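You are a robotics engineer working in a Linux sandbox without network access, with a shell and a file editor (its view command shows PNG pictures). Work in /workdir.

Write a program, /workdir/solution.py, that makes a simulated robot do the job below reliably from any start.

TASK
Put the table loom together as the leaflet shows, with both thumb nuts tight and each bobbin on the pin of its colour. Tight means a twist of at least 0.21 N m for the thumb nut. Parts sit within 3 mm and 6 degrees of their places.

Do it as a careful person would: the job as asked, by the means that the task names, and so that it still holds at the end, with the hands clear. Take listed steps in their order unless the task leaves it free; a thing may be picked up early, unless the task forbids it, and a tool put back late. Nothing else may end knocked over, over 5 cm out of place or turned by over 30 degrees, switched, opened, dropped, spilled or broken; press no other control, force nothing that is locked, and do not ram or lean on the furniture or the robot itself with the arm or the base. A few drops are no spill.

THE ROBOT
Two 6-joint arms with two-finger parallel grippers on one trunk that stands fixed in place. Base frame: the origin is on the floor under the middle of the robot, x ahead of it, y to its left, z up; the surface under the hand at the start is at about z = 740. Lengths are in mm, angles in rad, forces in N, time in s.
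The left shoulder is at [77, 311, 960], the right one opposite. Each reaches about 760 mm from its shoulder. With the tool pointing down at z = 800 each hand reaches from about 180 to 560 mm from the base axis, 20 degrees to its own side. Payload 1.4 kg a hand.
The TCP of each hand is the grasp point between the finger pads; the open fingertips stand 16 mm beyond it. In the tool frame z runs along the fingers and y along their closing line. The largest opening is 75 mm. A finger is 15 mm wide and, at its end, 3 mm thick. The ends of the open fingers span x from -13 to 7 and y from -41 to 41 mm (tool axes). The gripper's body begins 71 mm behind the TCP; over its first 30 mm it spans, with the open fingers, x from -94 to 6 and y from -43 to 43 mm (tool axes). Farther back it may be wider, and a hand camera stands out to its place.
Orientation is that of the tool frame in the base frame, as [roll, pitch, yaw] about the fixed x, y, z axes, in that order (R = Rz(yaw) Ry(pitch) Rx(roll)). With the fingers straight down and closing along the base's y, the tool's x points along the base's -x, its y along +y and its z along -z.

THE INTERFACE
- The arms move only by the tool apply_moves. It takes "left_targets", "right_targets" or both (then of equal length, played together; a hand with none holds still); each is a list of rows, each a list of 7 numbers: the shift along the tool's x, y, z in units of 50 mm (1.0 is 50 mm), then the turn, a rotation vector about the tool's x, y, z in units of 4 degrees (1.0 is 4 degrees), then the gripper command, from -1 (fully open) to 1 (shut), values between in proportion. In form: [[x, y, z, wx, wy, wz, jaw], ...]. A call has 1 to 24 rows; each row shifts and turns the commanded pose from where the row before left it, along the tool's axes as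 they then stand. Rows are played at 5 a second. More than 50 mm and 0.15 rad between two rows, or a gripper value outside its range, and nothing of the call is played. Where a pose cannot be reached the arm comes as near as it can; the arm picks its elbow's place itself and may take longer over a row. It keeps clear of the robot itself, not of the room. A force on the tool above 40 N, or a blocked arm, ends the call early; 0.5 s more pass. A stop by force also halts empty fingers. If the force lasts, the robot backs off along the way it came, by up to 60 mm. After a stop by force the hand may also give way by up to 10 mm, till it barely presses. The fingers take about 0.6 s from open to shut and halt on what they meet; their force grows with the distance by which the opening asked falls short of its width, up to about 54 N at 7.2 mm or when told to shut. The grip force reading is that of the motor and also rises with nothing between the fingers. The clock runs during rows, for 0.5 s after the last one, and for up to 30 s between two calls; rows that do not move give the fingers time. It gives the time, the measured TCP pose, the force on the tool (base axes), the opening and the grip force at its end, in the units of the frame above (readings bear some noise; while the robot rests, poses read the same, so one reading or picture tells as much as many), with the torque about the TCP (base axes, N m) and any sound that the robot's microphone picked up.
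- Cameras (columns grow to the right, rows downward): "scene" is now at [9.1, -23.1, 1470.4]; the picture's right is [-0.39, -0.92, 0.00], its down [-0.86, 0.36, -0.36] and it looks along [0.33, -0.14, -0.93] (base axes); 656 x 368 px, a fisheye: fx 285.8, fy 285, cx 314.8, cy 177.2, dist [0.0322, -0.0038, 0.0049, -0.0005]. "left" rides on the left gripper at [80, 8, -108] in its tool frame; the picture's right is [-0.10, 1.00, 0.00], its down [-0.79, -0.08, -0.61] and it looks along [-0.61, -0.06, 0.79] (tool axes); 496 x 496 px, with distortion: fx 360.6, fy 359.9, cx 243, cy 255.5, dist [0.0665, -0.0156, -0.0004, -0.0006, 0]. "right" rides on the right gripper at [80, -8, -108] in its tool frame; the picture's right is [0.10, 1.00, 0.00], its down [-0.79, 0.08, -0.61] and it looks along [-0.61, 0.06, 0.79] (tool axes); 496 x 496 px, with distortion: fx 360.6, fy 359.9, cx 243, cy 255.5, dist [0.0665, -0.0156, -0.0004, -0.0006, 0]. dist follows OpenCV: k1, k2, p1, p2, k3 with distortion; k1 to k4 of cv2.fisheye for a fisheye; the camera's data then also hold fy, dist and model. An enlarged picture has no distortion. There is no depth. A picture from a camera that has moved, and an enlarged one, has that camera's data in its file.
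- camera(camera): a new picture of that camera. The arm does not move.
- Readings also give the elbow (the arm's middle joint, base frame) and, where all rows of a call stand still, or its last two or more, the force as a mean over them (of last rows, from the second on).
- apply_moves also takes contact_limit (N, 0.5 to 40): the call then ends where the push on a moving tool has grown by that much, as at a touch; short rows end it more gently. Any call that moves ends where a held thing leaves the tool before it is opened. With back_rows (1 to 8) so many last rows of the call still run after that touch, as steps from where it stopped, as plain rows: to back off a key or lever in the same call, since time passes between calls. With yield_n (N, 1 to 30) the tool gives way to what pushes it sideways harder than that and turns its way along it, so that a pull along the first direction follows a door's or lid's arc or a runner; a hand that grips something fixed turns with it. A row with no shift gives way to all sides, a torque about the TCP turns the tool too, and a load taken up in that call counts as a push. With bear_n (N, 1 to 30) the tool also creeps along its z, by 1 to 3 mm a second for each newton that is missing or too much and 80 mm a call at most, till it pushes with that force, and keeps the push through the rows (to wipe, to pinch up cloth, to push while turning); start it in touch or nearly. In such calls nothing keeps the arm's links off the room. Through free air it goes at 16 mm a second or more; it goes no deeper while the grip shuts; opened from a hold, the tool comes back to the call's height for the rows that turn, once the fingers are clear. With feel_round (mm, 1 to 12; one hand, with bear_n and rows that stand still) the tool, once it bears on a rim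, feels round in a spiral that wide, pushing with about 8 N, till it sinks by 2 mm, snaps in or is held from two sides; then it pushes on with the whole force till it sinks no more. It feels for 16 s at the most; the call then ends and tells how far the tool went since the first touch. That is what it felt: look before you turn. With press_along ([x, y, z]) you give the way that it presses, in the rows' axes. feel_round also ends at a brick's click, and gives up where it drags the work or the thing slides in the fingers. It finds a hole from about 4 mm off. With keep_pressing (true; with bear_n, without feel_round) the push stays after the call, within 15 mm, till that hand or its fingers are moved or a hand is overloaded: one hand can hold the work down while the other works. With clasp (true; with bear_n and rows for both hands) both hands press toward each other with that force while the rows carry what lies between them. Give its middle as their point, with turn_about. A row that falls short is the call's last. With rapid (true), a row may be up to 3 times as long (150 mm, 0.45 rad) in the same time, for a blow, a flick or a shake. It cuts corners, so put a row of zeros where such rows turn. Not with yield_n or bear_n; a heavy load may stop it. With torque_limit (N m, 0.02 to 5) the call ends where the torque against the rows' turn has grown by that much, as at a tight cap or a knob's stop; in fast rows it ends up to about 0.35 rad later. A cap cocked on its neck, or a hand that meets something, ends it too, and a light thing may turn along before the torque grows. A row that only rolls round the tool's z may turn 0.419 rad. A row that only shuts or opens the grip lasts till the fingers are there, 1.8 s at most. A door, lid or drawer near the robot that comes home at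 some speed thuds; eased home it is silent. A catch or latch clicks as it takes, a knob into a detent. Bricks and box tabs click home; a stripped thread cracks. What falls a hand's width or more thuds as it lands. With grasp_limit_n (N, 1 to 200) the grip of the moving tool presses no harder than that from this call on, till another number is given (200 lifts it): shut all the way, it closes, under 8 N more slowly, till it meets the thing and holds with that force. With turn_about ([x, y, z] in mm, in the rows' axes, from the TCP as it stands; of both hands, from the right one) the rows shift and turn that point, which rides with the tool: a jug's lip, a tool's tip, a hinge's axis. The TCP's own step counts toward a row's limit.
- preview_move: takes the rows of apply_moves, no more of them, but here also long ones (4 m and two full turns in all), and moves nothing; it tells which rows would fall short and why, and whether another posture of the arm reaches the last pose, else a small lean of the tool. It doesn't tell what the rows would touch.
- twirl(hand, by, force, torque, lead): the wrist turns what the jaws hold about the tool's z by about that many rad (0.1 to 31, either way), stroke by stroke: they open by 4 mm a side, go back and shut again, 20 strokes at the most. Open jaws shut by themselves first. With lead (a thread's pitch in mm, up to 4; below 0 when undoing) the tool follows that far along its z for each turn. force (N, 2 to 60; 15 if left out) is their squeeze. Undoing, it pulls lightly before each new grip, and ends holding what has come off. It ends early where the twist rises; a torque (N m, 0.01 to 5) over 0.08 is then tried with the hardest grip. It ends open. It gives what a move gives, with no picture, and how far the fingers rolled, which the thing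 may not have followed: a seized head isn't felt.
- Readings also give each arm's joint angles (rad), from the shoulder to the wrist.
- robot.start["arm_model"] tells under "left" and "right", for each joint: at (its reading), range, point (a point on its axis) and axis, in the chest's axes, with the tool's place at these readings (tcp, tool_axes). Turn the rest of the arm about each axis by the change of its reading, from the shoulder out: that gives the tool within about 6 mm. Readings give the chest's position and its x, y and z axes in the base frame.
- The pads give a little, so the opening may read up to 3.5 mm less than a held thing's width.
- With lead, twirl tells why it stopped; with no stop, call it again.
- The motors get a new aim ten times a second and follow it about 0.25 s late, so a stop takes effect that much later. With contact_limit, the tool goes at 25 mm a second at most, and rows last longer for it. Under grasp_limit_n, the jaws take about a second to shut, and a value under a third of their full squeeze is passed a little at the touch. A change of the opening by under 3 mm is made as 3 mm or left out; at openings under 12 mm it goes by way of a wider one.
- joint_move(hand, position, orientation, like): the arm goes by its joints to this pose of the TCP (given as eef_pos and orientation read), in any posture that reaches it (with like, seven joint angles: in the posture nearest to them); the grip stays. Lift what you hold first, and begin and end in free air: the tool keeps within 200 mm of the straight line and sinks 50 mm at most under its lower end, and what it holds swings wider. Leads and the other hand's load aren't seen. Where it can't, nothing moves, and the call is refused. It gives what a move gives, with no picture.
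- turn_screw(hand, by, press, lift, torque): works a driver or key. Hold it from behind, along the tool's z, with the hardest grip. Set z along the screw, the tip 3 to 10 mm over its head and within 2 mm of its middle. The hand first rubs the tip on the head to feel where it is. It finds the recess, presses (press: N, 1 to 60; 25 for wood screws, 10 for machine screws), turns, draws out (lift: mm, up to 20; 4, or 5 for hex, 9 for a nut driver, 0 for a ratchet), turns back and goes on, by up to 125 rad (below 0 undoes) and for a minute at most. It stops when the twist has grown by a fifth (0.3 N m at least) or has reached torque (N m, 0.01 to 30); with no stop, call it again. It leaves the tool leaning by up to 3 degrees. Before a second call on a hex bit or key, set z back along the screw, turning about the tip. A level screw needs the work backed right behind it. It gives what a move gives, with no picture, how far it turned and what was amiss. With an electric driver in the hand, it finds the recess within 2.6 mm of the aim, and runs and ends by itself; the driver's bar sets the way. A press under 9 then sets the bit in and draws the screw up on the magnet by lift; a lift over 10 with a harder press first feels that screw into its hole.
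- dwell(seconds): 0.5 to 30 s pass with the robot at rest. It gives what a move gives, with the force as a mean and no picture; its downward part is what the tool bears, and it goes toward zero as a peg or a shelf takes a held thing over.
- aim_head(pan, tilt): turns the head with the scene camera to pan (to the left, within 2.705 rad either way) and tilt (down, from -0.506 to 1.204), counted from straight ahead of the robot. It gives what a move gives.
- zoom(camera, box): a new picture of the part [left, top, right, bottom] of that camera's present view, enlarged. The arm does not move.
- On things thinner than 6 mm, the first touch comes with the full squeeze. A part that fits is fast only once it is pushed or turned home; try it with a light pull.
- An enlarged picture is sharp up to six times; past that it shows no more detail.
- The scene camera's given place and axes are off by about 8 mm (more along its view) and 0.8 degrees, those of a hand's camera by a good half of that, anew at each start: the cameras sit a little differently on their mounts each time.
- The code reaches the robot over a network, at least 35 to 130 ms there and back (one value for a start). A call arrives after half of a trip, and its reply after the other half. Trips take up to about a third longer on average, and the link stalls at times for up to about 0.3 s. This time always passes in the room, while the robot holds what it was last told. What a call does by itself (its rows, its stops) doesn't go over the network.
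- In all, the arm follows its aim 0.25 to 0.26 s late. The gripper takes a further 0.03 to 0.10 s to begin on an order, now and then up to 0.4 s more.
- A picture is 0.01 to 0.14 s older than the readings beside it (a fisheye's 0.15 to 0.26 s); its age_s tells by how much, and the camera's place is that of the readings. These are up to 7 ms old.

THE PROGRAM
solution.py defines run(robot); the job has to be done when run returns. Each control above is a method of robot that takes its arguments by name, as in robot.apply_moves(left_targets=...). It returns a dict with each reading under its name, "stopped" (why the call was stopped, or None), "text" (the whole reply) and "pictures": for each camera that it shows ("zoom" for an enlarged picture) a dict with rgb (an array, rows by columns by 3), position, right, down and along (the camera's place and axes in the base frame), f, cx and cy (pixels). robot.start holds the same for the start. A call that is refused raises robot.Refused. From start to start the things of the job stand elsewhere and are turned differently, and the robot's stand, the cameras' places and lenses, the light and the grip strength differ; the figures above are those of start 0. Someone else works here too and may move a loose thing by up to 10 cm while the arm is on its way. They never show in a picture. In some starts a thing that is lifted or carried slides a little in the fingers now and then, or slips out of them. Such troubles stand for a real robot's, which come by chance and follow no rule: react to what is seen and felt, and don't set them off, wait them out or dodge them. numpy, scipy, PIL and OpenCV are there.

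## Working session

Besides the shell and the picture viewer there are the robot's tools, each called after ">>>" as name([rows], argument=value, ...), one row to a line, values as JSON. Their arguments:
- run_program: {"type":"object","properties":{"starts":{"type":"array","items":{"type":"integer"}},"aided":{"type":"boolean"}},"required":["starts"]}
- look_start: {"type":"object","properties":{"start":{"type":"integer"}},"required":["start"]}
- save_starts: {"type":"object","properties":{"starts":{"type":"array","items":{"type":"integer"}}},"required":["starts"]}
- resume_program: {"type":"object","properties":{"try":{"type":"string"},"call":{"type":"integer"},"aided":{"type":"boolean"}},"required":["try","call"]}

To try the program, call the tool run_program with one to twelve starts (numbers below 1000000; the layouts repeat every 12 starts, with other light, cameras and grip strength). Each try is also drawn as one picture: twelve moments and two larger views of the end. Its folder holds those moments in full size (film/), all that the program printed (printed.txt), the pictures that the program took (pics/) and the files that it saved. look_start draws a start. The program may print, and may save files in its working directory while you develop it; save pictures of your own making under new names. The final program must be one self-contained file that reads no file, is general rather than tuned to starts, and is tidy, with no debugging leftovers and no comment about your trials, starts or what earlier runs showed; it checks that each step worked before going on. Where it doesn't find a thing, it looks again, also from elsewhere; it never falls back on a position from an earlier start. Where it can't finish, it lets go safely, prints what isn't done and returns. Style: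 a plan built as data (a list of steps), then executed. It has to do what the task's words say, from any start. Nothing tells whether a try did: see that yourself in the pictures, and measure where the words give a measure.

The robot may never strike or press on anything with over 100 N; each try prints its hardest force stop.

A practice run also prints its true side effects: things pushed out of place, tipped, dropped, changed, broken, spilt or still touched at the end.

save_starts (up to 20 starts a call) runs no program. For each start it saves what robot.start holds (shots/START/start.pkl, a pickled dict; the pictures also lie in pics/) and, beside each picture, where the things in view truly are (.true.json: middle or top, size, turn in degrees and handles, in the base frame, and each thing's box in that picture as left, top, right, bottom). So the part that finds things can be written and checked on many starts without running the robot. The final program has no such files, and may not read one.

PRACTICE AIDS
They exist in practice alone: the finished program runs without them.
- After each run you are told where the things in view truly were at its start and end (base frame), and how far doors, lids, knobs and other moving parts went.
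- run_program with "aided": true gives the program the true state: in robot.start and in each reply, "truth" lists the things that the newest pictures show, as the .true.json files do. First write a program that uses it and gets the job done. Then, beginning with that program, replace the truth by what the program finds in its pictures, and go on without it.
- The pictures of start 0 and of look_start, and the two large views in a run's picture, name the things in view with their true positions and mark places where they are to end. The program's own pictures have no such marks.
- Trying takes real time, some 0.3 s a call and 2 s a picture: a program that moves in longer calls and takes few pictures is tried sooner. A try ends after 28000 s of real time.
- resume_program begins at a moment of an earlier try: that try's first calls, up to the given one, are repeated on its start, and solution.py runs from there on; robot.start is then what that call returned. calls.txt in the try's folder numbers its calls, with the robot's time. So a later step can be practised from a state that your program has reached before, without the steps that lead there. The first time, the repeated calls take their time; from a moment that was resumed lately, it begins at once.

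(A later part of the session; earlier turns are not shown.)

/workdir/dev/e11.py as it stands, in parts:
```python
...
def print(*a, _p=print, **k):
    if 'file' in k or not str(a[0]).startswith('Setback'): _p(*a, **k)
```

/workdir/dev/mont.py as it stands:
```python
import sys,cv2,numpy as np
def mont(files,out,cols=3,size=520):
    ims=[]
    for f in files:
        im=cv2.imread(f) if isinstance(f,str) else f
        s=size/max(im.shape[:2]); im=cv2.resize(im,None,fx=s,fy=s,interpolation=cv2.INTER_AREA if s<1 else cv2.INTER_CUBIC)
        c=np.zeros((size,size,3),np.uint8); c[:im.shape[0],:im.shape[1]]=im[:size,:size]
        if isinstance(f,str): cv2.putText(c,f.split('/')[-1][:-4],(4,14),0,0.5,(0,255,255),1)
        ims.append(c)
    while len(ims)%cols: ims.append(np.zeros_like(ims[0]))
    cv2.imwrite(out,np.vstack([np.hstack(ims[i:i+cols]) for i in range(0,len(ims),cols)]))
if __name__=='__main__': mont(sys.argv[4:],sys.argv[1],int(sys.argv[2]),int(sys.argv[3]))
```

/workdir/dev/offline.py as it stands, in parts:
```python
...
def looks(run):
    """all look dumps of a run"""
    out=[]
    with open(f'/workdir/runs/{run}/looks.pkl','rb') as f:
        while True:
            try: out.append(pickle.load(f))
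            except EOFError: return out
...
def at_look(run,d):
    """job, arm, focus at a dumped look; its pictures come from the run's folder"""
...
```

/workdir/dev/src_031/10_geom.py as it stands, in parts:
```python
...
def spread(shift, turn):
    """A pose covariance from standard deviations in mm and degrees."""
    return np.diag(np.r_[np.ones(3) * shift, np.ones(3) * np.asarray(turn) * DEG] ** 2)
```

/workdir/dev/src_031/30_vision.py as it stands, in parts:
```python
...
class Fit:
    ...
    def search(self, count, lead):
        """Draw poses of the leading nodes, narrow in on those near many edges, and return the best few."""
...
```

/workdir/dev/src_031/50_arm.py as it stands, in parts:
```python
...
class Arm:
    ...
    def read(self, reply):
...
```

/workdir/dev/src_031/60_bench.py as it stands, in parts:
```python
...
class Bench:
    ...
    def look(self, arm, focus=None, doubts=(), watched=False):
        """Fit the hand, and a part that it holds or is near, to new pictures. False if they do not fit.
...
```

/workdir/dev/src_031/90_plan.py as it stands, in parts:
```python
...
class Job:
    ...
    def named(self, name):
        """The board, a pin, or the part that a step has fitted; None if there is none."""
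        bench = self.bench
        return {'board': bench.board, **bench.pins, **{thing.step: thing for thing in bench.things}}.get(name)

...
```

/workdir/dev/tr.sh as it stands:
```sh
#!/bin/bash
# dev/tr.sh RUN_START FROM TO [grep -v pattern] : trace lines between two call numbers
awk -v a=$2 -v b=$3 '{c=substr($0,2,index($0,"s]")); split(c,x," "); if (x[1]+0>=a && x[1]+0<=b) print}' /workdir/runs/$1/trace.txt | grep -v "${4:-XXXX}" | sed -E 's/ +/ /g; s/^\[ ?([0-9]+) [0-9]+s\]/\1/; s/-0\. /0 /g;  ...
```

```bash
cd /workdir && cat dev/lib.py | head -40; cat > /tmp/ax.py <<'EOF'
exec(open('/workdir/dev/offline.py').read())
import sys
def show(*a): pass
rows=[]
for k in sys.argv[1:]:
    run=f'031_start{k}'; L=looks(run); sel=[d for d in L if d['watched'] and d['n']==3 and d['focus'] is not None and d['nodes'][d['focus']]['name']=='nut' and d['nodes'][d['focus']]['step']]
    bo=np.array([t['centre'] for d in L for t in d['truth'] or [] if 'board' in t['name']][-1])
    for d in sel[::3]:
        for n in ('warp roller','kilim roller'):
            job,arm,f=at_look(run,d); b=job.bench; r=job.named(n)
            t=[t for t in d['truth'] if t['name']==n]
            if not t: continue
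            ok=b.look(arm,r,[spread((0.5,4,0.2),(0.15,0.15,0.5))],watched=True)
            sides=np.mean([job.named(s).local[1,3] for s in ('left side','right side')])
            rows.append((t[0]['centre'][1]-bo[1],r.local[1,3],ok,n=='warp roller',int(k),d['calls'],sides))
    a=np.array([r for r in rows if r[4]==int(k)])
    for w in (1,0):
        s=a[a[:,3]==w]; print(k,'warp ' if w else 'kilim',' '.join(f"{x[0]:.0f}:{x[1]:.1f}{'' if x[2] else '!'}" for x in s))
a=np.array(rows); print(np.polyfit(a[:,0],a[:,1],1), (a[:,1]-a[:,0]).std())
EOF
time python3 /tmp/ax.py 54 55 49 59
```

```text
import glob,pickle,sys,time
sys.path.insert(0,'/workdir/dev')
log=print
def show(f,t): print(t)
for _f in sorted(glob.glob('/workdir/src/*.py')):
    exec(compile(open(_f).read(),_f,'exec'))
from mont import mont
np.set_printoptions(precision=2,suppress=True,linewidth=200)
def campose(d): 
    return pose(d['position'],Rotation.from_matrix(np.array([d['right'],d['down'],d['along']]).T).as_matrix())
def dg(g): return np.r_[g[:3],g[3:]/DEG]
def overlay(fit,pic,scale=2,box=None):
    im=cv2.resize(pic.rgb[...,::-1],None,fx=scale,fy=scale,interpolation=cv2.INTER_CUBIC).copy()
    for p in fit.probes:
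        if p.picture is pic:
            miss=p.miss if p.miss is not None else np.zeros(len(p))
            for (u,v),m in zip((p.pixels()+.5)*scale-.5,miss):
                cv2.circle(im,(int(round(u*8)),int(round(v*8))),9,(0,255,0) if abs(m)<1 else (255,0,255),-1,cv2.LINE_AA,3)
    return im
def loadlog(run): return pickle.load(open(glob.glob(f'/workdir/runs/{run:03d}_*/log.pkl')[0],'rb'))
def true_world(truth):
    out=[]
    for t in truth:
        k=[k for k in SHAPES if k in t['name']]
        if not k: continue
        k=k[0]; x,y,z=t['centre']; yaw=t['yaw']*DEG
        if k in('board','side','rail','tray'): yaw+=np.pi/2
        z0=z if k=='roller' else t['foot_top_z'][0]
        out.append(Node(t['name'],flat(x,y,z0,yaw),SHAPES[k],cov=spread((1,1,.05),(.05,.05,1))))
    return out
54 warp  0:-0.7 -2:-2.5 -1:-1.8 -2:-2.3 -2:-2.8 0:-0.7 2:1.6 1:0.7 0:0.4 1:1.5 2:1.9 -3:-2.8
54 kilim 0:-0.1 -2:-1.9 -1:-1.2 -2:-2.0 -2:-2.1 0:-0.1 1:1.5 0:-0.5 0:-0.4 1:0.8 0:-0.0 -1:-0.8
55 warp  -1:-1.0 -2:-1.9 -2:-2.3 -3:-2.7 -3:-2.8 -2:-2.4 -3:-2.7 -2:-1.9 -2:-2.0 -2:-2.2
55 kilim 0:-0.7 -2:-2.1 -1:-1.7 -2:-2.0 -2:-2.3 -2:-2.0 -2:-2.0 -1:-1.4 -1:-0.9 -2:-2.0
49 warp  -1:-0.6 -2:-2.0 -2:-2.3 -2:-2.2 -2:-2.0 -1:-1.3 1:0.9 2:1.8 2:1.5 1:1.1
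49 kilim -1:-1.0 -2:-2.1 -2:-2.3 -2:-2.3 -1:-1.4 -1:-1.3 1:1.0 2:2.0 2:1.9 1:0.8
59 warp  0:-0.3 -2:-1.9 -2:-2.6 -3:-2.8 -3:-2.7 -2:-1.4 -1:-0.7 0:-0.1 0:0.3 0:-0.3
59 kilim -2:-1.6 -2:-2.5 -3:-2.7 -3:-2.6 -3:-2.6 -2:-1.5 -1:-1.0 0:-0.2 0:0.3 0:-0.1
[ 0.95 -0.13] 0.3256504203948423
real	2m0.844s
user	3m52.206s
sys	0m0.770s
```

```bash
cd /workdir && cat dev/step.sh; dev/step.sh 031_start49 "fit the heddle" 70 "p[0-9][0-9][0-9] " 170 | tail -42
```

```text
#!/bin/bash
# dev/step.sh RUN_START "step words" N_CALLS [grep -v] [width]: trace from the first begin of a step
a=$(grep "STEP.*$2" /workdir/runs/$1/trace.txt | head -1 | sed -E 's/\[ *([0-9]+).*/\1/'); /workdir/dev/tr.sh $1 $a $((a+$3)) "calib\|survey\|saved\|${4:-XXXX}" ${5:-175}
121 STEP fit the heddle
121 direct 2.7
121 leg 2.7 left pick [535 96 851.] lean 83 az -0 tiltY 0 spare 231 room 0.31 put [610 -45 856.] lean 82 az -90 tiltY -0 spare 24 room 0.31 grip [-25.2 0 107.7]
123 lag [-0.2 0.7 -0.8 0.3 0.1 -0.1] bias [ 1.9 -0.3 2.3 -0.3 -0.2 -0.1] trail [ 1 1 -0.6 -1 1 1 ]
125 lag [-0.1 -0.4 -0.6 0.1 0.1 0.2] bias [ 1.7 0.4 1.5 0.1 -0.1 -0.2] trail [ 1 1 -1 -1 1 1.]
126 at grip, off [-0.1 0.3 0.8 0 -0.1 -0.2]
127 width 9.2 of 10.0
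131 lag [-0.4 0.6 -1.4 -0.1 0.4 0.1] bias [ 1.6 -0.1 0.9 0.1 0 0 ] trail [-1 1 1 -1 -1 -1.]
135 lag [ 1.4 0.3 1.7 -0.1 -0.6 -0.1] bias [ 1.2 0.5 -0.5 0 0.4 0.1] trail [-0.7 1 0.4 -1 -0.7 -0.8]
138 over seat, off [-2.2 0.7 -2.1 0.1 0.7 0.1] truth-est [0 0.3 0.8] tilt 9
139 lag [-2.2 0.4 -3.1 0.2 0.4 -0.3] bias [ 2.7 0.8 1.2 -0.1 -0.2 0.1] trail [-1 1 -1 -1 -1 -1.]
142 over seat, off [ 3.3 -0.8 3.1 -0.2 -0.6 0.2] truth-est [-1.2 -0.4 0.9] tilt 10
143 lag [ 1.3 -0.4 3.2 -0.3 -0.3 0.1] bias [ 0.4 1.2 -1.9 0.1 0.3 -0.2] trail [-1 1 -1 -1 -1 -1.]
146 over seat, off [-2.4 0.2 -2.8 0.2 0.3 -0.1] truth-est [-0.4 0.8 0.6] tilt 9
147 lag [-1.7 0.6 -7.1 0.4 0.9 0.3] bias [ 1.8 0.8 1.3 -0.2 -0.1 -0.2] trail [-1 1 -1 -1 -1 -1.]
150 over seat, off [ 3.2 -1.4 7.1 -0.3 -1 -0.3] truth-est [ 0.3 -0.1 0 ] tilt 10
151 lag [ 1.2 -1 4.6 -0.2 -0.7 -0.4] bias [ 0.1 1.4 -5.8 0.2 0.8 0.2] trail [-1 1 -1 -1 -1 -1.]
154 over seat, off [-2.8 1.3 -4.9 0.1 0.8 0.3] truth-est [-0.5 0.7 0.6] tilt 8
155 lag [ 2.4 1.2 2.2 -0.2 -0.5 0 ] bias [ 1.4 0.4 -1.2 0 0.1 -0.2] trail [-1 1 -1 -1 -1 -1.]
158 over seat, off [-2.9 -1 -1.6 0.2 0.4 0 ] truth-est [0.1 0.1 0.5] tilt 9
159 lag [-2.8 0.1 -0.5 0.3 0.4 0.2] bias [ 3.8 1.6 1 -0.2 -0.4 -0.3] trail [-1 1 -1 -1 -1 -1.]
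162 over seat, off [ 3.4 -0.3 0.3 -0.3 -0.4 -0.2] truth-est [-0.6 0.8 0.7] tilt 10
163 lag [-0.2 0.2 -2.7 -0.3 0 -0.1] bias [ 1 1.7 0.5 0.2 0 0 ] trail [-1 1 -1 -1 -1 -1.]
166 over seat, off [ 0.6 0.2 3 0.3 -0.1 0.2] truth-est [ 0 0 -0.1] tilt 9
167 pressed, off [-0.9 0.3 -1.3 -0.2 -0.2 -0.2] F [-1.3 -0.6 2.8]
170 seen, off [-0.6 0 -0.5 -0.6 -0.1 -0.5] truth-est [-0.3 0.4 0.5] tilt 0
175 released, off [ 0.6 0.4 -0.2 -0.1 -0.7 0 ] truth-est [0.2 0.5 0.2] tilt 0
186 STEP fit the warp roller
186 direct 5.7
186 leg 5.7 right pick [ 645 -433 768.] lean 24 az -0 tiltY 24 spare 18 room 0.73 put [ 663 -162 827.] lean 40 az 0 tiltY 40 spare 75 room 0.28 grip [92 0 10.]
189 lag [ 0.4 0.7 -1.1 0.2 0 0 ] bias [0 0 0 0 0 0.] trail [ 1 1 -1 -1 1 1.]
191 lag [-0.9 -0.5 1.3 -0.1 0.2 -0.1] bias [ 0.4 0.7 -1.1 0.2 0 0 ] trail [ 1 1 -1 -1 1 1.]
```

```bash
cd /workdir && cat src/40_kinematics.py | sed -n 65,223p
```

```text
class Linkage:
    """One arm as its motors read it: a turret, three joints in one plane, a sideways wrist and a roll."""

    def __init__(self, model, chest):
        self.rest = np.array(model['at'])[JOINTS]
        self.limits = np.array(model['range'])[JOINTS]
        self.points = apply(chest, np.array(model['point'])[JOINTS])
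        self.axes = unit(np.array(model['axis'])[JOINTS] @ chest[:3, :3].T)
        self.tool = chest @ pose(model['tcp'], Rotation.from_matrix(np.array(model['tool_axes']).T).as_matrix())
        p, a = self.points, self.axes
        wrist = p[4] + a[4] * ((p[5] - p[4]) @ a[4])
        self.wrist = apply(inv(self.tool), wrist)
        out = unit(np.cross(a[1], EZ))
        self.shoulder = np.array([(p[1] - p[0]) @ out, p[1][2]])
        links = np.array([p[2] - p[1], p[3] - p[2], wrist - p[3]])
        self.lengths = np.hypot(links @ out, links[:, 2])
        self.senses = np.sign([a[0][2], 1, 1, 1, a[4] @ out, a[5] @ self.tool[:3, 2]])
        self.zero = self.rest - self.angles(self.tool[None])[0][0] * self.senses

    def forward(self, q):
        """The tool's pose, the joints' places and their axes."""
        m, points, axes = np.eye(4), [], []
        for i, (p, a) in enumerate(zip(self.points, self.axes)):
            points.append(apply(m, p))
            axes.append(m[:3, :3] @ a)
            r = rot(a * (q[i] - self.rest[i]))
            m = m @ pose(p - r @ p, r)
        return m @ self.tool, np.array(points), np.array(axes)

    def angles(self, tools):
        """For many tool poses: geometric joint angles, reach to spare, and balls that cover the arm."""
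        x, z = tools[:, :3, 0], tools[:, :3, 2]
        wrist = tools[:, :3, 3] + tools[:, :3, :3] @ self.wrist
        out = unit((wrist - self.points[0]) * (1, 1, 0))
        normal = np.cross(EZ, out)
        sideways = (z * normal).sum(1)
        link = unit(z - sideways[:, None] * normal)
        hinge = np.cross(link, normal)
        upper, fore, short = self.lengths
        end = wrist - short * link
        u, v = ((end - self.points[0]) * out).sum(1) - self.shoulder[0], self.shoulder[1] - end[:, 2]
        span = np.hypot(u, v)
        bend = np.arccos(np.clip((span ** 2 - upper ** 2 - fore ** 2) / (2 * upper * fore), -1, 1))
        dip = np.arctan2(v, u) - np.arctan2(fore * np.sin(bend), upper + fore * np.cos(bend))
        pitch = np.arctan2(-link[:, 2], (link * out).sum(1))
        angles = np.stack([np.arctan2(out[:, 1], out[:, 0]), dip, bend, pitch - dip - bend,
                           np.arcsin(np.clip(sideways, -1, 1)),
                           np.arctan2((np.cross(-hinge, x) * z).sum(1), (-hinge * x).sum(1))], 1)
        back = -np.cos(dip + bend)[:, None] * out + np.sin(dip + bend)[:, None] * EZ
        balls = [(wrist + 50 * hinge, 38), (end, 45)] + [(end + d * back, 40) for d in (50, 100, 150, 200, 250)]
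        return angles, upper + fore - span, np.stack([np.c_[c, np.full(len(c), r)] for c, r in balls], 1)

    def inverse(self, tools):
        angles, spare, balls = self.angles(tools)
        return self.zero + angles * self.senses, spare, balls

    def spare(self, q):
        """How much farther the arm could reach."""
        upper, fore, _ = self.lengths
        return upper + fore - np.sqrt(upper ** 2 + fore ** 2 + 2 * upper * fore * np.cos(q[..., 2] - self.zero[2]))

    def room(self, q):
        """How far the joints are from their ends."""
        return np.minimum(q - self.limits[:, 0], self.limits[:, 1] - q).min(-1)

    def within(self, q):
        """Joint angles kept off their ends, and the elbow off its straight place."""
        low = self.limits[:, 0] + 0.02
        low[2] = self.zero[2] + 0.27
        return np.clip(q, low, self.limits[:, 1] - 0.02)


class Calibration:
    """Where the tool truly is at given joint readings: a Kalman filter on the arm's errors, fed by pictures."""
    OFFSETS, SAG, BASE, TOOL, DRIFT, SLACK = np.split(np.arange(33), [6, 9, 15, 21, 27])
    USUAL = np.r_[[0] * 6, 0.0075, 0.004, 0.011, 0, 0, 0, 0, -0.8 * DEG, 0, [0] * 12, -0.002, [0] * 5]
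    SPREAD = np.r_[[0.007] * 3, 0.05, 0.03, 0.05, [0.003] * 3, [30] * 3, 0.25 * DEG, 0.4 * DEG, 0.25 * DEG, [0.6] * 3,
                   [0.3 * DEG] * 3, [0.8] * 3, [0.15 * DEG] * 3, 0.0015, [0.0007] * 5]

    def __init__(self, link):
        self.link = link
        self.state, self.cov = self.USUAL.copy(), np.diag(self.SPREAD ** 2)
        self.sense = np.zeros(6)    # the way that each joint last went, from -1 to 1
        # The readings are nearly right with the arm straight ahead and the fingers down.
        ahead = pose((400, link.points[0][1], 900), DOWN)
        tool, slopes = self.predict(link.inverse(ahead[None])[0][0])
        gain = self.cov @ slopes[:3].T @ np.linalg.inv(slopes[:3] @ self.cov @ slopes[:3].T + 4 * np.eye(3))
        self.state += gain @ gap(tool, ahead)[:3]
        self.cov = self.first_cov = self.cov - gain @ slopes[:3] @ self.cov

    def predict(self, q):
        """The tool's true pose, and how it moves with the errors (the first six: with the joints)."""
        x = self.state
        tool, points, axes = self.link.forward(q)
        masses = np.array([points[2], points[3], apply(tool, (-44, 0, -120))])
        load = np.array([-np.cross(masses[i - 1:] - points[i], EZ).sum(0) @ axes[i] for i in (1, 2, 3)])
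        load /= (900, 550, 190)
        true = q + x[self.OFFSETS] + x[self.SLACK] * self.sense + np.r_[0, x[self.SAG] * load, 0, 0]
        tool, points, axes = self.link.forward(true)
        at, frame, none = tool[:3, 3], tool[:3, :3], np.zeros((3, 3))
        joints = np.vstack([np.cross(axes, at - points).T, axes.T])
        shifts = np.hstack([np.block([[np.eye(3), -skew(at - points[0])], [none, np.eye(3)]]),
                            np.block([[frame, none], [none, frame]]), np.eye(6)])
        return (nudge(tool, shifts @ x[np.r_[self.BASE, self.TOOL, self.DRIFT]]),
                np.hstack([joints, joints[:, 1:4] * load, shifts, joints * self.sense]))

    def inverse(self, tools):
        """For many true tool poses: joint readings, reach to spare, room to the joints' ends, and the arm's balls.

        Reach and room have to suffice both for the arm as it is and for the arm as it is read.
        """
        x, link = self.state, self.link
        true, spare, balls = link.inverse(tools)
        base = shifted(turned(np.eye(4), link.points[0], x[self.BASE][3:]), x[self.BASE][:3])
        q = link.inverse(inv(base) @ tools @ inv(nudge(np.eye(4), x[self.TOOL])))[0] - x[self.OFFSETS]
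        return q, np.minimum(spare, link.spare(q)), np.minimum(link.room(true), link.room(q)), balls

    def aim(self, goal):
        """The joint readings at which the tool truly has a pose, or comes nearest to it."""
        q = self.link.within(self.inverse(goal[None])[0][0])
        scale = np.r_[1, 1, 1, 60, 60, 60]
        for _ in range(8):
            tool, slopes = self.predict(q)
            miss, slopes = gap(tool, goal) * scale, slopes[:, :6] * scale[:, None]
            if np.abs(miss).max() < 0.02:
                break
            free = np.ones(6, bool)
            for _ in range(2):
                step = np.linalg.solve((slopes * free).T @ (slopes * free) + 5 * np.eye(6), (slopes * free).T @ miss)
                free &= np.abs(self.link.within(q + step) - q) > 0.5 * np.abs(step) - 1e-9
            q = self.link.within(q + step.clip(-0.2, 0.2))
        return q

    def moved(self, change):
        """What holds only for one place fades as the joints move."""
        keep = np.ones(len(self.state))
        keep[self.DRIFT] = 0.95 * np.exp(-np.linalg.norm(change) / 0.8)
        self.state *= keep
        self.cov = self.cov * np.outer(keep, keep) + np.diag((1 - keep ** 2) * self.SPREAD ** 2)

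    def forget(self):
        """Trust what was learnt no more than what was known at first."""
        self.cov = self.first_cov

    def unsettle(self, cov):
        """Allow for an error that holds only for this place."""
        self.cov = self.cov.copy()
        self.cov[np.ix_(self.DRIFT, self.DRIFT)] += cov

    def doubt(self, q):
        slopes = self.predict(q)[1]
        return slopes @ self.cov @ slopes.T + spread(0.1, 0.03)

    def learn(self, q, seen, cov):
        """Take over a pose and its covariance that a fit has made of the predicted ones."""
        tool, slopes = self.predict(q)
        gain = self.cov @ slopes.T @ np.linalg.inv(self.doubt(q))
        self.cov = self.cov - gain @ (self.doubt(q) - cov) @ gain.T
        self.state = self.state + gain @ gap(tool, seen)
```

```bash
cd /workdir && dev/tr.sh 031_start58 628 660 "calib\|survey\|saved" 190; echo; dev/tr.sh 031_start58 700 725 "calib\|saved" 190
```

```text
628 p148 look left hand [ 0 -0.2 0 0 0 0 ] rest [ 0.9 1974.8] nut [0 -0.1 -0.4 0 0 0 ] [ 0.9 71 ] grades 0.72 0.86
628 nut at 2.13 truth-est [ 0.7 0.2 -0.5] tilt 0
629 lag [ 0.5 -0.5 -2.4 -0.1 0.2 0 ] bias [-0.7 -3.7 2.1 0 -0.1 -0.3] trail [ 1 -1 1 -1 1 1.]
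630 lag [0 -0.2 1.7 0.2 0 -0.1] bias [-0.4 -4 0.8 0 0 -0.3] trail [ 1 -1 1 -1 1 1.]
631 lag [ 0.2 -0.5 0.1 0 0.1 0 ] bias [-0.5 -4 1.7 0.1 0 -0.3] trail [ 1 -1 1 -1 1 1.]
632 lag [ 0.1 1.7 -0.6 0.2 -0.1 0.3] bias [-0.3 -4.3 1.7 0.1 0.1 -0.4] trail [ 1 -1 1 -1 1 1.]
635 p149 look left hand [ 0.1 0.4 0.7 0 0 0 ] rest [ 0.9 1963.7] nut [0 -0.1 -0.4 0 0 0 ] [ 0.9 72 ] grades 0.72 0.81
635 nut at 1.70 truth-est [ 0.1 0.5 -0.1] tilt 0
636 lag [-0.2 -0.6 0.7 0 0 0 ] bias [-0.3 -3.4 1.4 0.2 0 -0.2] trail [ 1 -1 1 -1 1 1.]
637 lag [ 0.3 -0.3 -0.1 0.1 0.1 0.1] bias [-0.3 -3.7 1.8 0.2 0 -0.2] trail [ 1 -1 1 -1 1 1.]
638 lag [ 0 -1.2 0.4 -0.2 -0.1 -0.1] bias [-0.2 -3.9 1.7 0.3 0.1 -0.2] trail [ 1 -1 1 -1 1 1.]
639 lag [ 2.9 3.2 2.7 0.1 -0.6 1 ] bias [-0.2 -4.5 1.9 0.2 0 -0.2] trail [ 1 -1 1 -1 1 1.]
639 stroke lagged
643 lag [ 0.2 1.8 -1.3 0 0.1 0.1] bias [-0.2 -4.5 1.9 0.2 0 -0.2] trail [-1 1 -0.5 -1 1 -1 ]
644 p150 look left hand [-0.3 -0.2 -0.2 0 0.1 0 ] rest [ 0.9 210.6] nut [ 0.1 0 -0.4 0 0 0 ] [ 0.8 63 ] grades 0.75 0.74
645 lag [ -5.4 1 -15 0.8 2.4 -0.1] bias [ 0 -2.7 0.6 0.2 0.1 -0.1] trail [-0.9 1 -1 -1 1 -1 ]
645 SETBACK something is in the way
657 p152 look left hand [-0.1 0.4 0.1 0.1 0 0 ] rest [ 0.8 610.3] grades 0.80
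658 p153 look right hand [0 -0.1 0 0 0 0 ] rest [ 0.8 593 ] grades 0.75
658 STEP tighten the left nut
658 stroke 7.7 left 10 [600 62 859.] lean 82 az -40 tiltY 0 spare 169 room 0.49 -> [608 66 859.] lean 82 az -85 tiltY 0 spare 61 room 0.23 [-6 0 15.]
660 lag [ 1.5 -0.4 1.5 0.1 -0.4 -0.1] bias [ 0 -2.7 0.6 0.2 0.1 -0.1] trail [ 1 1 -0.6 -1 1 1 ]

708 p160 survey boa 0.91 sid 0.87 sid 0.90 hed 0.72 rol 0.97 rol 0.96 rai 0.94 rai 0.86 com 0.81 bob 0.92 bob 0.86 bob 0.86 nut 0.92 nut 0.94 head [-0.1 0 0 0 0 0 ]
709 p161 look left hand [ 0.2 0.2 0.8 0.1 -0.1 0 ] rest [ 0.8 601 ] grades 0.79
710 p162 look right hand [0 -0.1 0 0 0 0 ] rest [ 0.8 596.9] grades 0.75
710 STEP fit the yellow bobbin
710 direct 0.7
710 leg 0.7 right pick [ 533 -259 773.] lean 23 az 10 tiltY -0 spare 110 room 1.15 put [480 -28 792.] lean 22 az 40 tiltY 0 spare 80 room 1.01 grip [-3.8 0 29.9]
712 lag [ -5.1 -1.2 -12.6 -0.7 1 -0.2] bias [12.8 0.8 14.3 0.5 -1 -0.3] trail [ 1 1 1 -1 1 1.]
712 SETBACK something is in the way
721 p163 survey boa 0.91 sid 0.91 sid 0.90 hed 0.74 rol 0.97 rol 0.96 rai 0.96 rai 0.86 com 0.80 bob 0.91 bob 0.81 bob 0.87 nut 0.92 nut 0.94 head [-0.1 0 0 0 0 0 ]
722 p164 look left hand [ 0.1 0.1 0.6 0 -0.1 0 ] rest [ 0.8 592.4] grades 0.81
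723 p165 look right hand [-0.1 0.2 0 0 0 0.1] rest [ 0.8 607.6] grades 0.75
723 STEP fit the yellow bobbin
723 direct 0.7
723 leg 0.7 right pick [ 533 -259 773.] lean 23 az 10 tiltY -0 spare 110 room 1.15 put [480 -28 792.] lean 22 az 40 tiltY 0 spare 80 room 1.01 grip [-3.8 0 29.9]
725 lag [ -4.6 -1.7 -11.4 -0.4 0.8 -0.5] bias [12.8 0.8 14.3 0.5 -1 -0.3] trail [ 1 1 1 -1 1 1.]
```

```bash
cd /workdir && dev/tr.sh 031_start58 440 530 "calib\|survey\|saved\|look" 150 | tail -50
```

```text
440 lag [ 0.5 -0.3 -1.7 -0.1 0 0.2] bias [ 9.4 0.9 7 0.3 -0.6 -0.2] trail [-1 1 -1 1 -1 -1.]
441 lag [-0.9 -1.1 -1.6 -0.1 0.4 -0.1] bias [ 9.7 0.7 6.2 0.3 -0.7 -0.1] trail [-1 1 -1 1 -1 -1.]
444 nut at 1.28 truth-est [ 0.6 -0.4 0.5] tilt 0
445 lag [ 2.1 0.6 1.3 -0.2 0 0 ] bias [ 9.2 0.2 5.4 0.2 -0.4 -0.1] trail [-1 1 -1 1 -1 -1.]
446 lag [ 0.5 1.4 0.5 -0.1 -0.4 0 ] bias [10.3 0.5 6 0.1 -0.4 -0.1] trail [-1 1 -1 1 -1 -1.]
447 lag [-0.8 -0.8 -2.1 0.1 0.3 0 ] bias [10.5 1.2 6.3 0.1 -0.6 -0.1] trail [-1 1 -1 1 -1 -1.]
448 lag [-1.1 0.2 -2.3 -0.1 0.3 -0.2] bias [10.1 0.8 5.2 0.1 -0.4 -0.1] trail [-1 1 -1 1 -1 -1.]
451 nut at 0.74 truth-est [-0.5 -0.1 -0.1] tilt 0
452 lag [-0.2 0.4 0.8 0.1 0 -0.1] bias [ 9.6 0.9 4.1 0.1 -0.3 -0.2] trail [-1 1 -1 1 -1 -1.]
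453 lag [ 1 0.1 2.2 0.2 -0.2 0.2] bias [ 9.5 1.1 4.4 0.1 -0.3 -0.2] trail [-1 1 -1 1 -1 -1.]
456 nut at 0.67 truth-est [ 0.6 -0.2 0.2] tilt 0
457 lag [ 0.3 0.5 -0.4 -0.1 -0.1 -0.2] bias [10 1.2 5.5 0.2 -0.4 -0.1] trail [-1 1 -1 1 -1 -1.]
458 lag [ 0.4 -0.5 0.9 0.2 -0.3 0 ] bias [10.1 1.4 5.3 0.2 -0.4 -0.2] trail [-1 1 -1 1 -1 -1.]
461 nut at 0.22 truth-est [ 0.6 -0.3 0.5] tilt 0
463 twist 0.09 w 25.9
464 twist 0.08 w 25.9
465 twist 0.06 w 25.9
466 lag [ 1.7 -2 0.9 0.1 0.2 -0.2] bias [10.3 1.2 5.8 0.3 -0.6 -0.2] trail [-1 1 -1 1 -1 -1.]
467 lag [0 -0.6 1.3 0 -0.3 -0.2] bias [11.2 0.2 6.2 0.3 -0.4 -0.3] trail [-1 1 -1 1 -1 -1.]
468 lag [ 1.6 -0.2 0.5 -0.2 -0.1 -0.1] bias [11.2 -0.2 6.9 0.3 -0.6 -0.4] trail [-1 1 -1 1 -1 -1.]
471 nut at -0.16 truth-est [ 0.6 -0.2 0.8] tilt 0
473 twist 0.11 w 25.7
474 twist 0.05 w 25.7
475 twist 0.07 w 25.7
476 lag [-0.8 0.7 0.4 0 0.1 0.2] bias [12 -0.2 7.2 0.2 -0.7 -0.5] trail [-1 1 -1 1 -1 -1.]
477 lag [-0.8 0.1 0.4 0.2 0.2 0.1] bias [11.5 0.1 7.4 0.2 -0.6 -0.4] trail [-1 1 -1 1 -1 -1.]
478 lag [ 0.5 0 0.8 0.1 0.1 0 ] bias [11.2 0.1 7.6 0.3 -0.5 -0.4] trail [-1 1 -1 1 -1 -1.]
481 nut at -0.12 truth-est [ 0 0 -0.1] tilt 0
483 twist 0.08 w 27.7
484 twist 0.37 w 27.7
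485 twist 0.37 w 27.7
486 twist 0.38 w 27.7
487 twist 0.30 w 27.7
488 twist 0.35 w 27.7
489 twist 0.43 w 27.7
502 STEP fit the left nut
502 direct 5.3
502 leg 5.3 right pick [ 470 -289 761.] lean 52 az -45 tiltY -0 spare 231 room 0.78 put [606 51 868.] lean 53 az 65 tiltY 0 spare 18 room 0.73 grip [-
504 lag [-2.6 0.9 -3.8 -0.5 0.4 -0.1] bias [11.4 0.1 8 0.3 -0.5 -0.4] trail [ 1 1 1 -1 1 1.]
506 lag [ 0.8 -1.2 -0.4 0.1 -0.4 -0.2] bias [ 8.8 1 4.2 -0.2 0 -0.5] trail [ 1 1 1 -1 1 1.]
507 at grip, off [-0.9 0.8 0.2 -0.1 0.5 0.2]
508 width 27.8 of 28.4
512 lag [ 2.8 0.3 8.1 0.5 -0.2 0.1] bias [ 9.7 -0.2 3.8 -0.1 -0.5 -0.7] trail [ 1 1 1 -1 -1 -1.]
516 lag [ 0.4 0.8 2.4 0.1 -0.3 0.3] bias [12.5 0.1 11.9 0.4 -0.7 -0.6] trail [ 1 1 1 -1 -1 -1.]
519 over seat, off [-0.7 -1.2 -3.3 -0.4 0.3 -0.2] truth-est [ 0.1 -0.7 -0.1] tilt 2
520 pressed, off [ 0 -0.3 -1.4 -0.4 -0.1 0 ] F [0.8 0.5 0.6]
523 seen, off [ 0.1 0.1 -0.1 0.3 -0.4 0.1] truth-est [ 0.3 0.5 -0.2] tilt 0
528 released, off [-0.2 0.2 -0.1 -0.4 0.4 0 ] truth-est [ 0.4 0.5 -0.3] tilt 0
```

```bash
cd /workdir && python3 - <<'EOF'
import re,glob,numpy as np
for run in sorted(glob.glob('runs/031_start*')):
    step='';out={}
    for l in open(run+'/trace.txt'):
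        if 'STEP' in l: step=''.join(w[0] for w in l.split('STEP')[1].split() if w!='the')
        m=re.search(r'lag \[(.*?)\] bias \[(.*?)\]',l)
        if m:
            b=np.array(m[2].split(),float)[:3]; g=np.array(m[1].split(),float)[:3]
            o=out.setdefault(step,[0,0]); o[0]=max(o[0],np.linalg.norm(b)); o[1]=max(o[1],np.linalg.norm(g))
    print(run[-2:],' '.join(f'{k}:{v[0]:.0f}/{v[1]:.0f}' for k,v in out.items()))
EOF
dev/tr.sh 031_start58 330 400 "calib\|survey\|saved\|look" 150 | head -40
```

```text
48 frs:3/3 fls:3/3 fh:3/3 fwr:3/3 fkr:3/4 frr:4/2 flr:3/2 frn:8/6 trn:6/4 fln:10/10 tln:12/3 fyb:7/5 fbb:5/4 frb:6/8 fc:7/7
49 frs:3/3 fls:2/2 fh:6/7 fwr:4/4 fkr:5/8 frr:4/4 flr:5/5 frn:6/5 trn:4/3 fln:9/8 tln:10/4 fyb:6/4 fbb:4/2 frb:4/2 fc:5/5
50 frs:2/2 fls:10/10 fh:2/2 fwr:3/3 fkr:2/3 frr:2/2 flr:2/2 frn:3/3 trn:5/4 fln:3/4 tln:10/3 fyb:4/4 fbb:4/3 frb:6/5 fc:5/4
51 frs:2/3 fls:3/4 fh:5/4 fwr:2/2 fkr:3/3 frr:3/2 flr:3/3 frn:3/2 trn:10/3 fln:6/5 tln:10/5 fyb:12/2 fbb:12/2 frb:13/3 fc:12/7
52 frs:2/2 fls:2/2 fh:5/4 fwr:2/2 fkr:3/3 frr:2/2 flr:3/2 frn:2/2 trn:8/3 fln:11/10 tln:6/3 fyb:10/5 fbb:9/4 frb:11/5 fc:10/3
53 frs:3/4 fls:2/3 fh:3/4 fwr:4/5 fkr:4/5 frr:3/3 flr:2/2 frn:5/4 trn:4/3 fln:8/8 tln:7/3 fyb:5/2 fbb:5/2 frb:5/3 fc:6/8
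54 frs:3/4 fls:3/3 fh:3/3 fwr:1/2 fkr:3/3 frr:3/2 flr:4/4 frn:6/4 trn:6/4 fln:5/4 tln:4/5 fyb:8/3 fbb:7/4 frb:8/4 fc:8/5
55 frs:2/2 fls:3/2 fh:3/2 fwr:4/5 fkr:3/5 frr:2/2 flr:4/4 frn:3/3 trn:6/5 fln:6/5 tln:6/3 fyb:7/6 fbb:7/2 frb:8/3 fc:8/5
56 frs:2/2 fls:2/2 fh:2/2 fwr:3/3 fkr:4/5 frr:2/2 flr:2/2 frn:4/3 trn:4/4 fln:8/8 tln:8/3 fyb:9/11 fbb:3/2 frb:4/3 fc:7/7
57 frs:2/2 fls:2/2 fh:2/3 fwr:2/2 fkr:3/4 frr:4/3 flr:2/2 frn:3/3 trn:5/2 fln:5/7 tln:9/5 fyb:5/5 fbb:4/4 frb:7/8 fc:7/6
58 frs:2/2 fls:3/3 fh:3/4 fwr:4/5 fkr:2/3 frr:4/5 flr:4/3 frn:7/6 trn:14/5 fln:17/9 tln:6/16 fyb:19/14 fbb:11/2 frb:11/4 fc:15/10
59 frs:3/4 fls:2/3 fh:4/4 fwr:2/3 fkr:9/10 frr:3/2 flr:1/2 frn:4/3 trn:5/3 fln:5/4 tln:10/3 fyb:5/3 fbb:4/2 frb:4/2 fc:6/5
330 STEP fit the right nut
330 direct 2.7
330 leg 2.7 right pick [ 471 -225 762.] lean 45 az -35 tiltY -0 spare 210 room 0.88 put [606 -99 869.] lean 45 az 65 tiltY -0 spare 37 room 0.90 grip 
332 lag [ 1 -1.2 1.6 0 0.1 0 ] bias [ 0 1.3 1 0 -0.2 0.1] trail [ 1 1 1 -1 1 1.]
334 lag [ 0.8 0.5 -1.2 -0.2 -0.1 -0.2] bias [ 1 0.1 2.6 0.1 0 0.1] trail [ 1 1 1 -1 1 1.]
335 at grip, off [-1 -0.6 1.5 0.1 0.2 0.2]
336 width 27.0 of 28.4
340 lag [0 0.9 5.5 0.4 -0.6 0.3] bias [ 1.8 0.6 1.3 -0.1 -0.1 -0.1] trail [-1 1 1 -1 -1 -1.]
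344 lag [-0.3 -0.1 -3.7 0.1 0.3 -0.3] bias [ 1.8 1.5 6.8 0.2 -0.7 0.2] trail [-1 1 1 -1 -1 -1.]
347 over seat, off [ 0.3 -0.3 3.6 0.1 -0.3 0.2] truth-est [0.1 0.3 0.1] tilt 1
348 pressed, off [ 0.1 0.2 -0.3 0.3 0.2 0 ] F [ 2 -0.8 3.5]
351 seen, off [-0.1 -0.3 -0.2 0.3 0.1 0 ] truth-est [ 0.3 0.2 -0.2] tilt 0
356 released, off [-0.2 -0.3 -0.1 0 0.3 0 ] truth-est [ 0.3 0.3 -0.3] tilt 0
367 STEP tighten the right nut
367 stroke 9.0 right 12 [ 607 -107 865.] lean 67 az 85 tiltY -0 spare 25 room 0.39 -> [ 598 -101 865.] lean 67 az 30 tiltY -0 spare 163 room 0.88 [-6 
369 lag [-2.3 -0.4 -1.2 -0.3 0.5 0.1] bias [ 1.5 1.4 3.1 0.3 -0.4 -0.1] trail [ 1 1 1 -1 -1 -1.]
371 lag [ 2.2 -0.2 0.4 0.1 -0.1 -0.1] bias [-0.8 1 1.9 0 0.1 0 ] trail [ 1 1 1 -1 -1 -1.]
372 at grip, off [-2.3 -0.7 -1.3 -0.1 0.2 0.3]
373 lag [ 0.2 0.5 0.8 0 0.2 0.1] bias [ 1.4 0.8 2.3 0.1 0 -0.1] trail [ 1 1 1 -1 -1 -1.]
374 at grip, off [ 0.1 -1 0.1 0 -0.2 -0.2]
374 nut at 6.15 truth-est [ 0.2 0 -0.3] tilt 0
375 lag [ 2.4 -0.9 2.6 0.1 -0.9 0.3] bias [1.6 1.3 3.1 0.1 0.2 0 ] trail [-1 1 -1 1 -1 -1.]
376 lag [-1 0.7 -0.5 0 0.1 -0.2] bias [ 2.7 0.9 4.4 0.2 -0.3 0.2] trail [-1 1 -1 1 -1 -1.]
377 lag [0 -0.7 0.6 0 -0.3 0.2] bias [ 2.2 1.2 4.2 0.2 -0.2 0 ] trail [-1 1 -1 1 -1 -1.]
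378 lag [ 0.1 -1.8 0.2 0 -0.1 -0.1] bias [ 2.2 0.9 4.4 0.2 -0.4 0.1] trail [-1 1 -1 1 -1 -1.]
381 nut at 5.79 truth-est [0 0 -0.1] tilt 0
382 lag [ 1.1 1.1 0.8 0.2 -0.1 0.2] bias [ 2.3 0 4.5 0.2 -0.4 0.1] trail [-1 1 -1 1 -1 -1.]
383 lag [ 1.2 0.1 0.5 0 0.1 -0.1] bias [ 2.9 0.6 4.9 0.3 -0.5 0.2] trail [-1 1 -1 1 -1 -1.]
384 lag [ 0.2 -0.1 0.3 -0.1 -0.1 0.1] bias [ 3.5 0.6 5.2 0.3 -0.4 0.1] trail [-1 1 -1 1 -1 -1.]
385 lag [ 0.3 0.7 -1.5 0.1 -0.1 -0.1] bias [ 3.6 0.6 5.3 0.3 -0.5 0.1] trail [-1 1 -1 1 -1 -1.]
388 nut at 5.27 truth-est [-0.1 -0.1 -0.5] tilt 0
389 lag [-0.5 -0.3 -3.4 -0.1 0.2 0.1] bias [ 3.7 0.9 4.6 0.3 -0.5 0.1] trail [-1 1 -1 1 -1 -1.]
390 lag [ 0.9 -0.3 2 -0.1 0.2 -0.1] bias [ 3.5 0.8 2.9 0.3 -0.4 0.1] trail [-1 1 -1 1 -1 -1.]
391 lag [ 2.1 -0.9 0.5 0.1 -0.2 -0.1] bias [ 3.9 0.6 3.9 0.2 -0.3 0.1] trail [-1 1 -1 1 -1 -1.]
392 lag [ 0.3 2.3 0.3 -0.2 0.1 0 ] bias [ 5 0.2 4.1 0.3 -0.4 0 ] trail [-1 1 -1 1 -1 -1.]
395 nut at 4.48 truth-est [-0.1 0 0.2] tilt 0
396 lag [ 0.8 -0.7 2.4 -0.1 -0.5 -0.2] bias [ 5.1 1.3 4.3 0.2 -0.4 0.1] trail [-1 1 -1 1 -1 -1.]
397 lag [-1.5 0.8 -0.4 0.1 0.2 0.2] bias [ 5.5 1 5.5 0.1 -0.6 0 ] trail [-1 1 -1 1 -1 -1.]
398 lag [-0.2 -0.6 -1.4 0.2 0.2 0.1] bias [ 4.8 1.4 5.3 0.2 -0.5 0.1] trail [-1 1 -1 1 -1 -1.]
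399 lag [ 0.7 -1.1 1.1 0 -0.3 -0.4] bias [ 4.7 1.1 4.6 0.2 -0.4 0.1] trail [-1 1 -1 1 -1 -1.]
```

```bash
cd /workdir && dev/tr.sh 031_start48 508 530 "calib\|saved" 230; grep -h "survey" runs/031_start*/trace.txt | python3 -c "
import sys,re,collections,numpy as np
D=collections.defaultdict(list)
for l in sys.stdin:
    for n,v in re.findall(r'([a-z]{3}) (\d\.\d\d)',l): D[n].append(float(v))
for n,v in D.items(): print(n,len(v),np.quantile(v,[0,.002,.01,.05,.5]).round(2))
"
```

```text
512 p121 look right hand [-1.3 0.8 -0.8 0 0.1 0 ] rest [ 0.9 1825.4] nut [ 0 0.5 -0.2 0.1 0 0 ] [ 0.9 140 ] grades 0.80 0.85
512 released, off [ 0 0.5 -0.2 0.1 0 0 ] truth-est [-0.6 0.3 -0.3] tilt 0
521 p122 survey boa 0.91 sid 0.90 sid 1.00 hed 0.82 rol 0.95 rol 0.95 rai 0.99 rai 0.88 com 0.83 bob 0.00 bob 0.83 bob 0.84 nut 0.96 nut 0.92 head [0 -0.1 0 0 0 0 ]
521 gone: bobbin red [ 517.7 -351.7 743.4]
522 p123 look left hand [0 0 0 0 0 -0.] rest [ 0.8 564.5] grades 0.82
523 p124 look right hand [0 -0.1 -0.2 0 0 0 ] rest [ 0.9 633.5] grades 0.83
527 p125 examine bobbin 0.45/104 at [ 531 -340.1 747.8] lean 2 moved [ 13.5 11 -18.1 -1.6 -0.6 0 ] overlap True truth-est [-11 49.1 18.2]* tilt 0
527 guesses [(np.float64(0.9), [586.0, -411.0, 766.0], 0), (np.float64(0.69), [593.0, -416.0, 758.0], 90), (np.float64(0.5), [557.0, -390.0, 766.0], 0), (np.float64(0.48), [465.0, 8.0, 776.0], 90)]
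529 p126 examine bobbin 0.90/246 at [ 586.3 -410.5 766.6] lean 0 moved [ 0.1 0.2 0.5 -0.1 -0.3 0 ] overlap False truth-est [ 1.7 -1.5 -0.6]* tilt 0
529 STEP tighten the left nut
529 stroke 8.5 left 11 [598 13 864.] lean 82 az -40 tiltY 0 spare 142 room 0.56 -> [607 17 864.] lean 82 az -90 tiltY -0 spare 29 room 0.22 [-6 0 15.]
boa 197 [0.81 0.81 0.82 0.83 0.9 ]
sid 394 [0.75 0.75 0.78 0.82 0.92]
hed 197 [0.6  0.61 0.62 0.69 0.8 ]
rol 393 [0.53 0.55 0.57 0.68 0.93]
rai 394 [0.77 0.78 0.79 0.79 0.92]
com 196 [0.71 0.71 0.73 0.75 0.83]
bob 591 [0.   0.22 0.74 0.77 0.86]
nut 394 [0.15 0.18 0.71 0.87 0.95]
```

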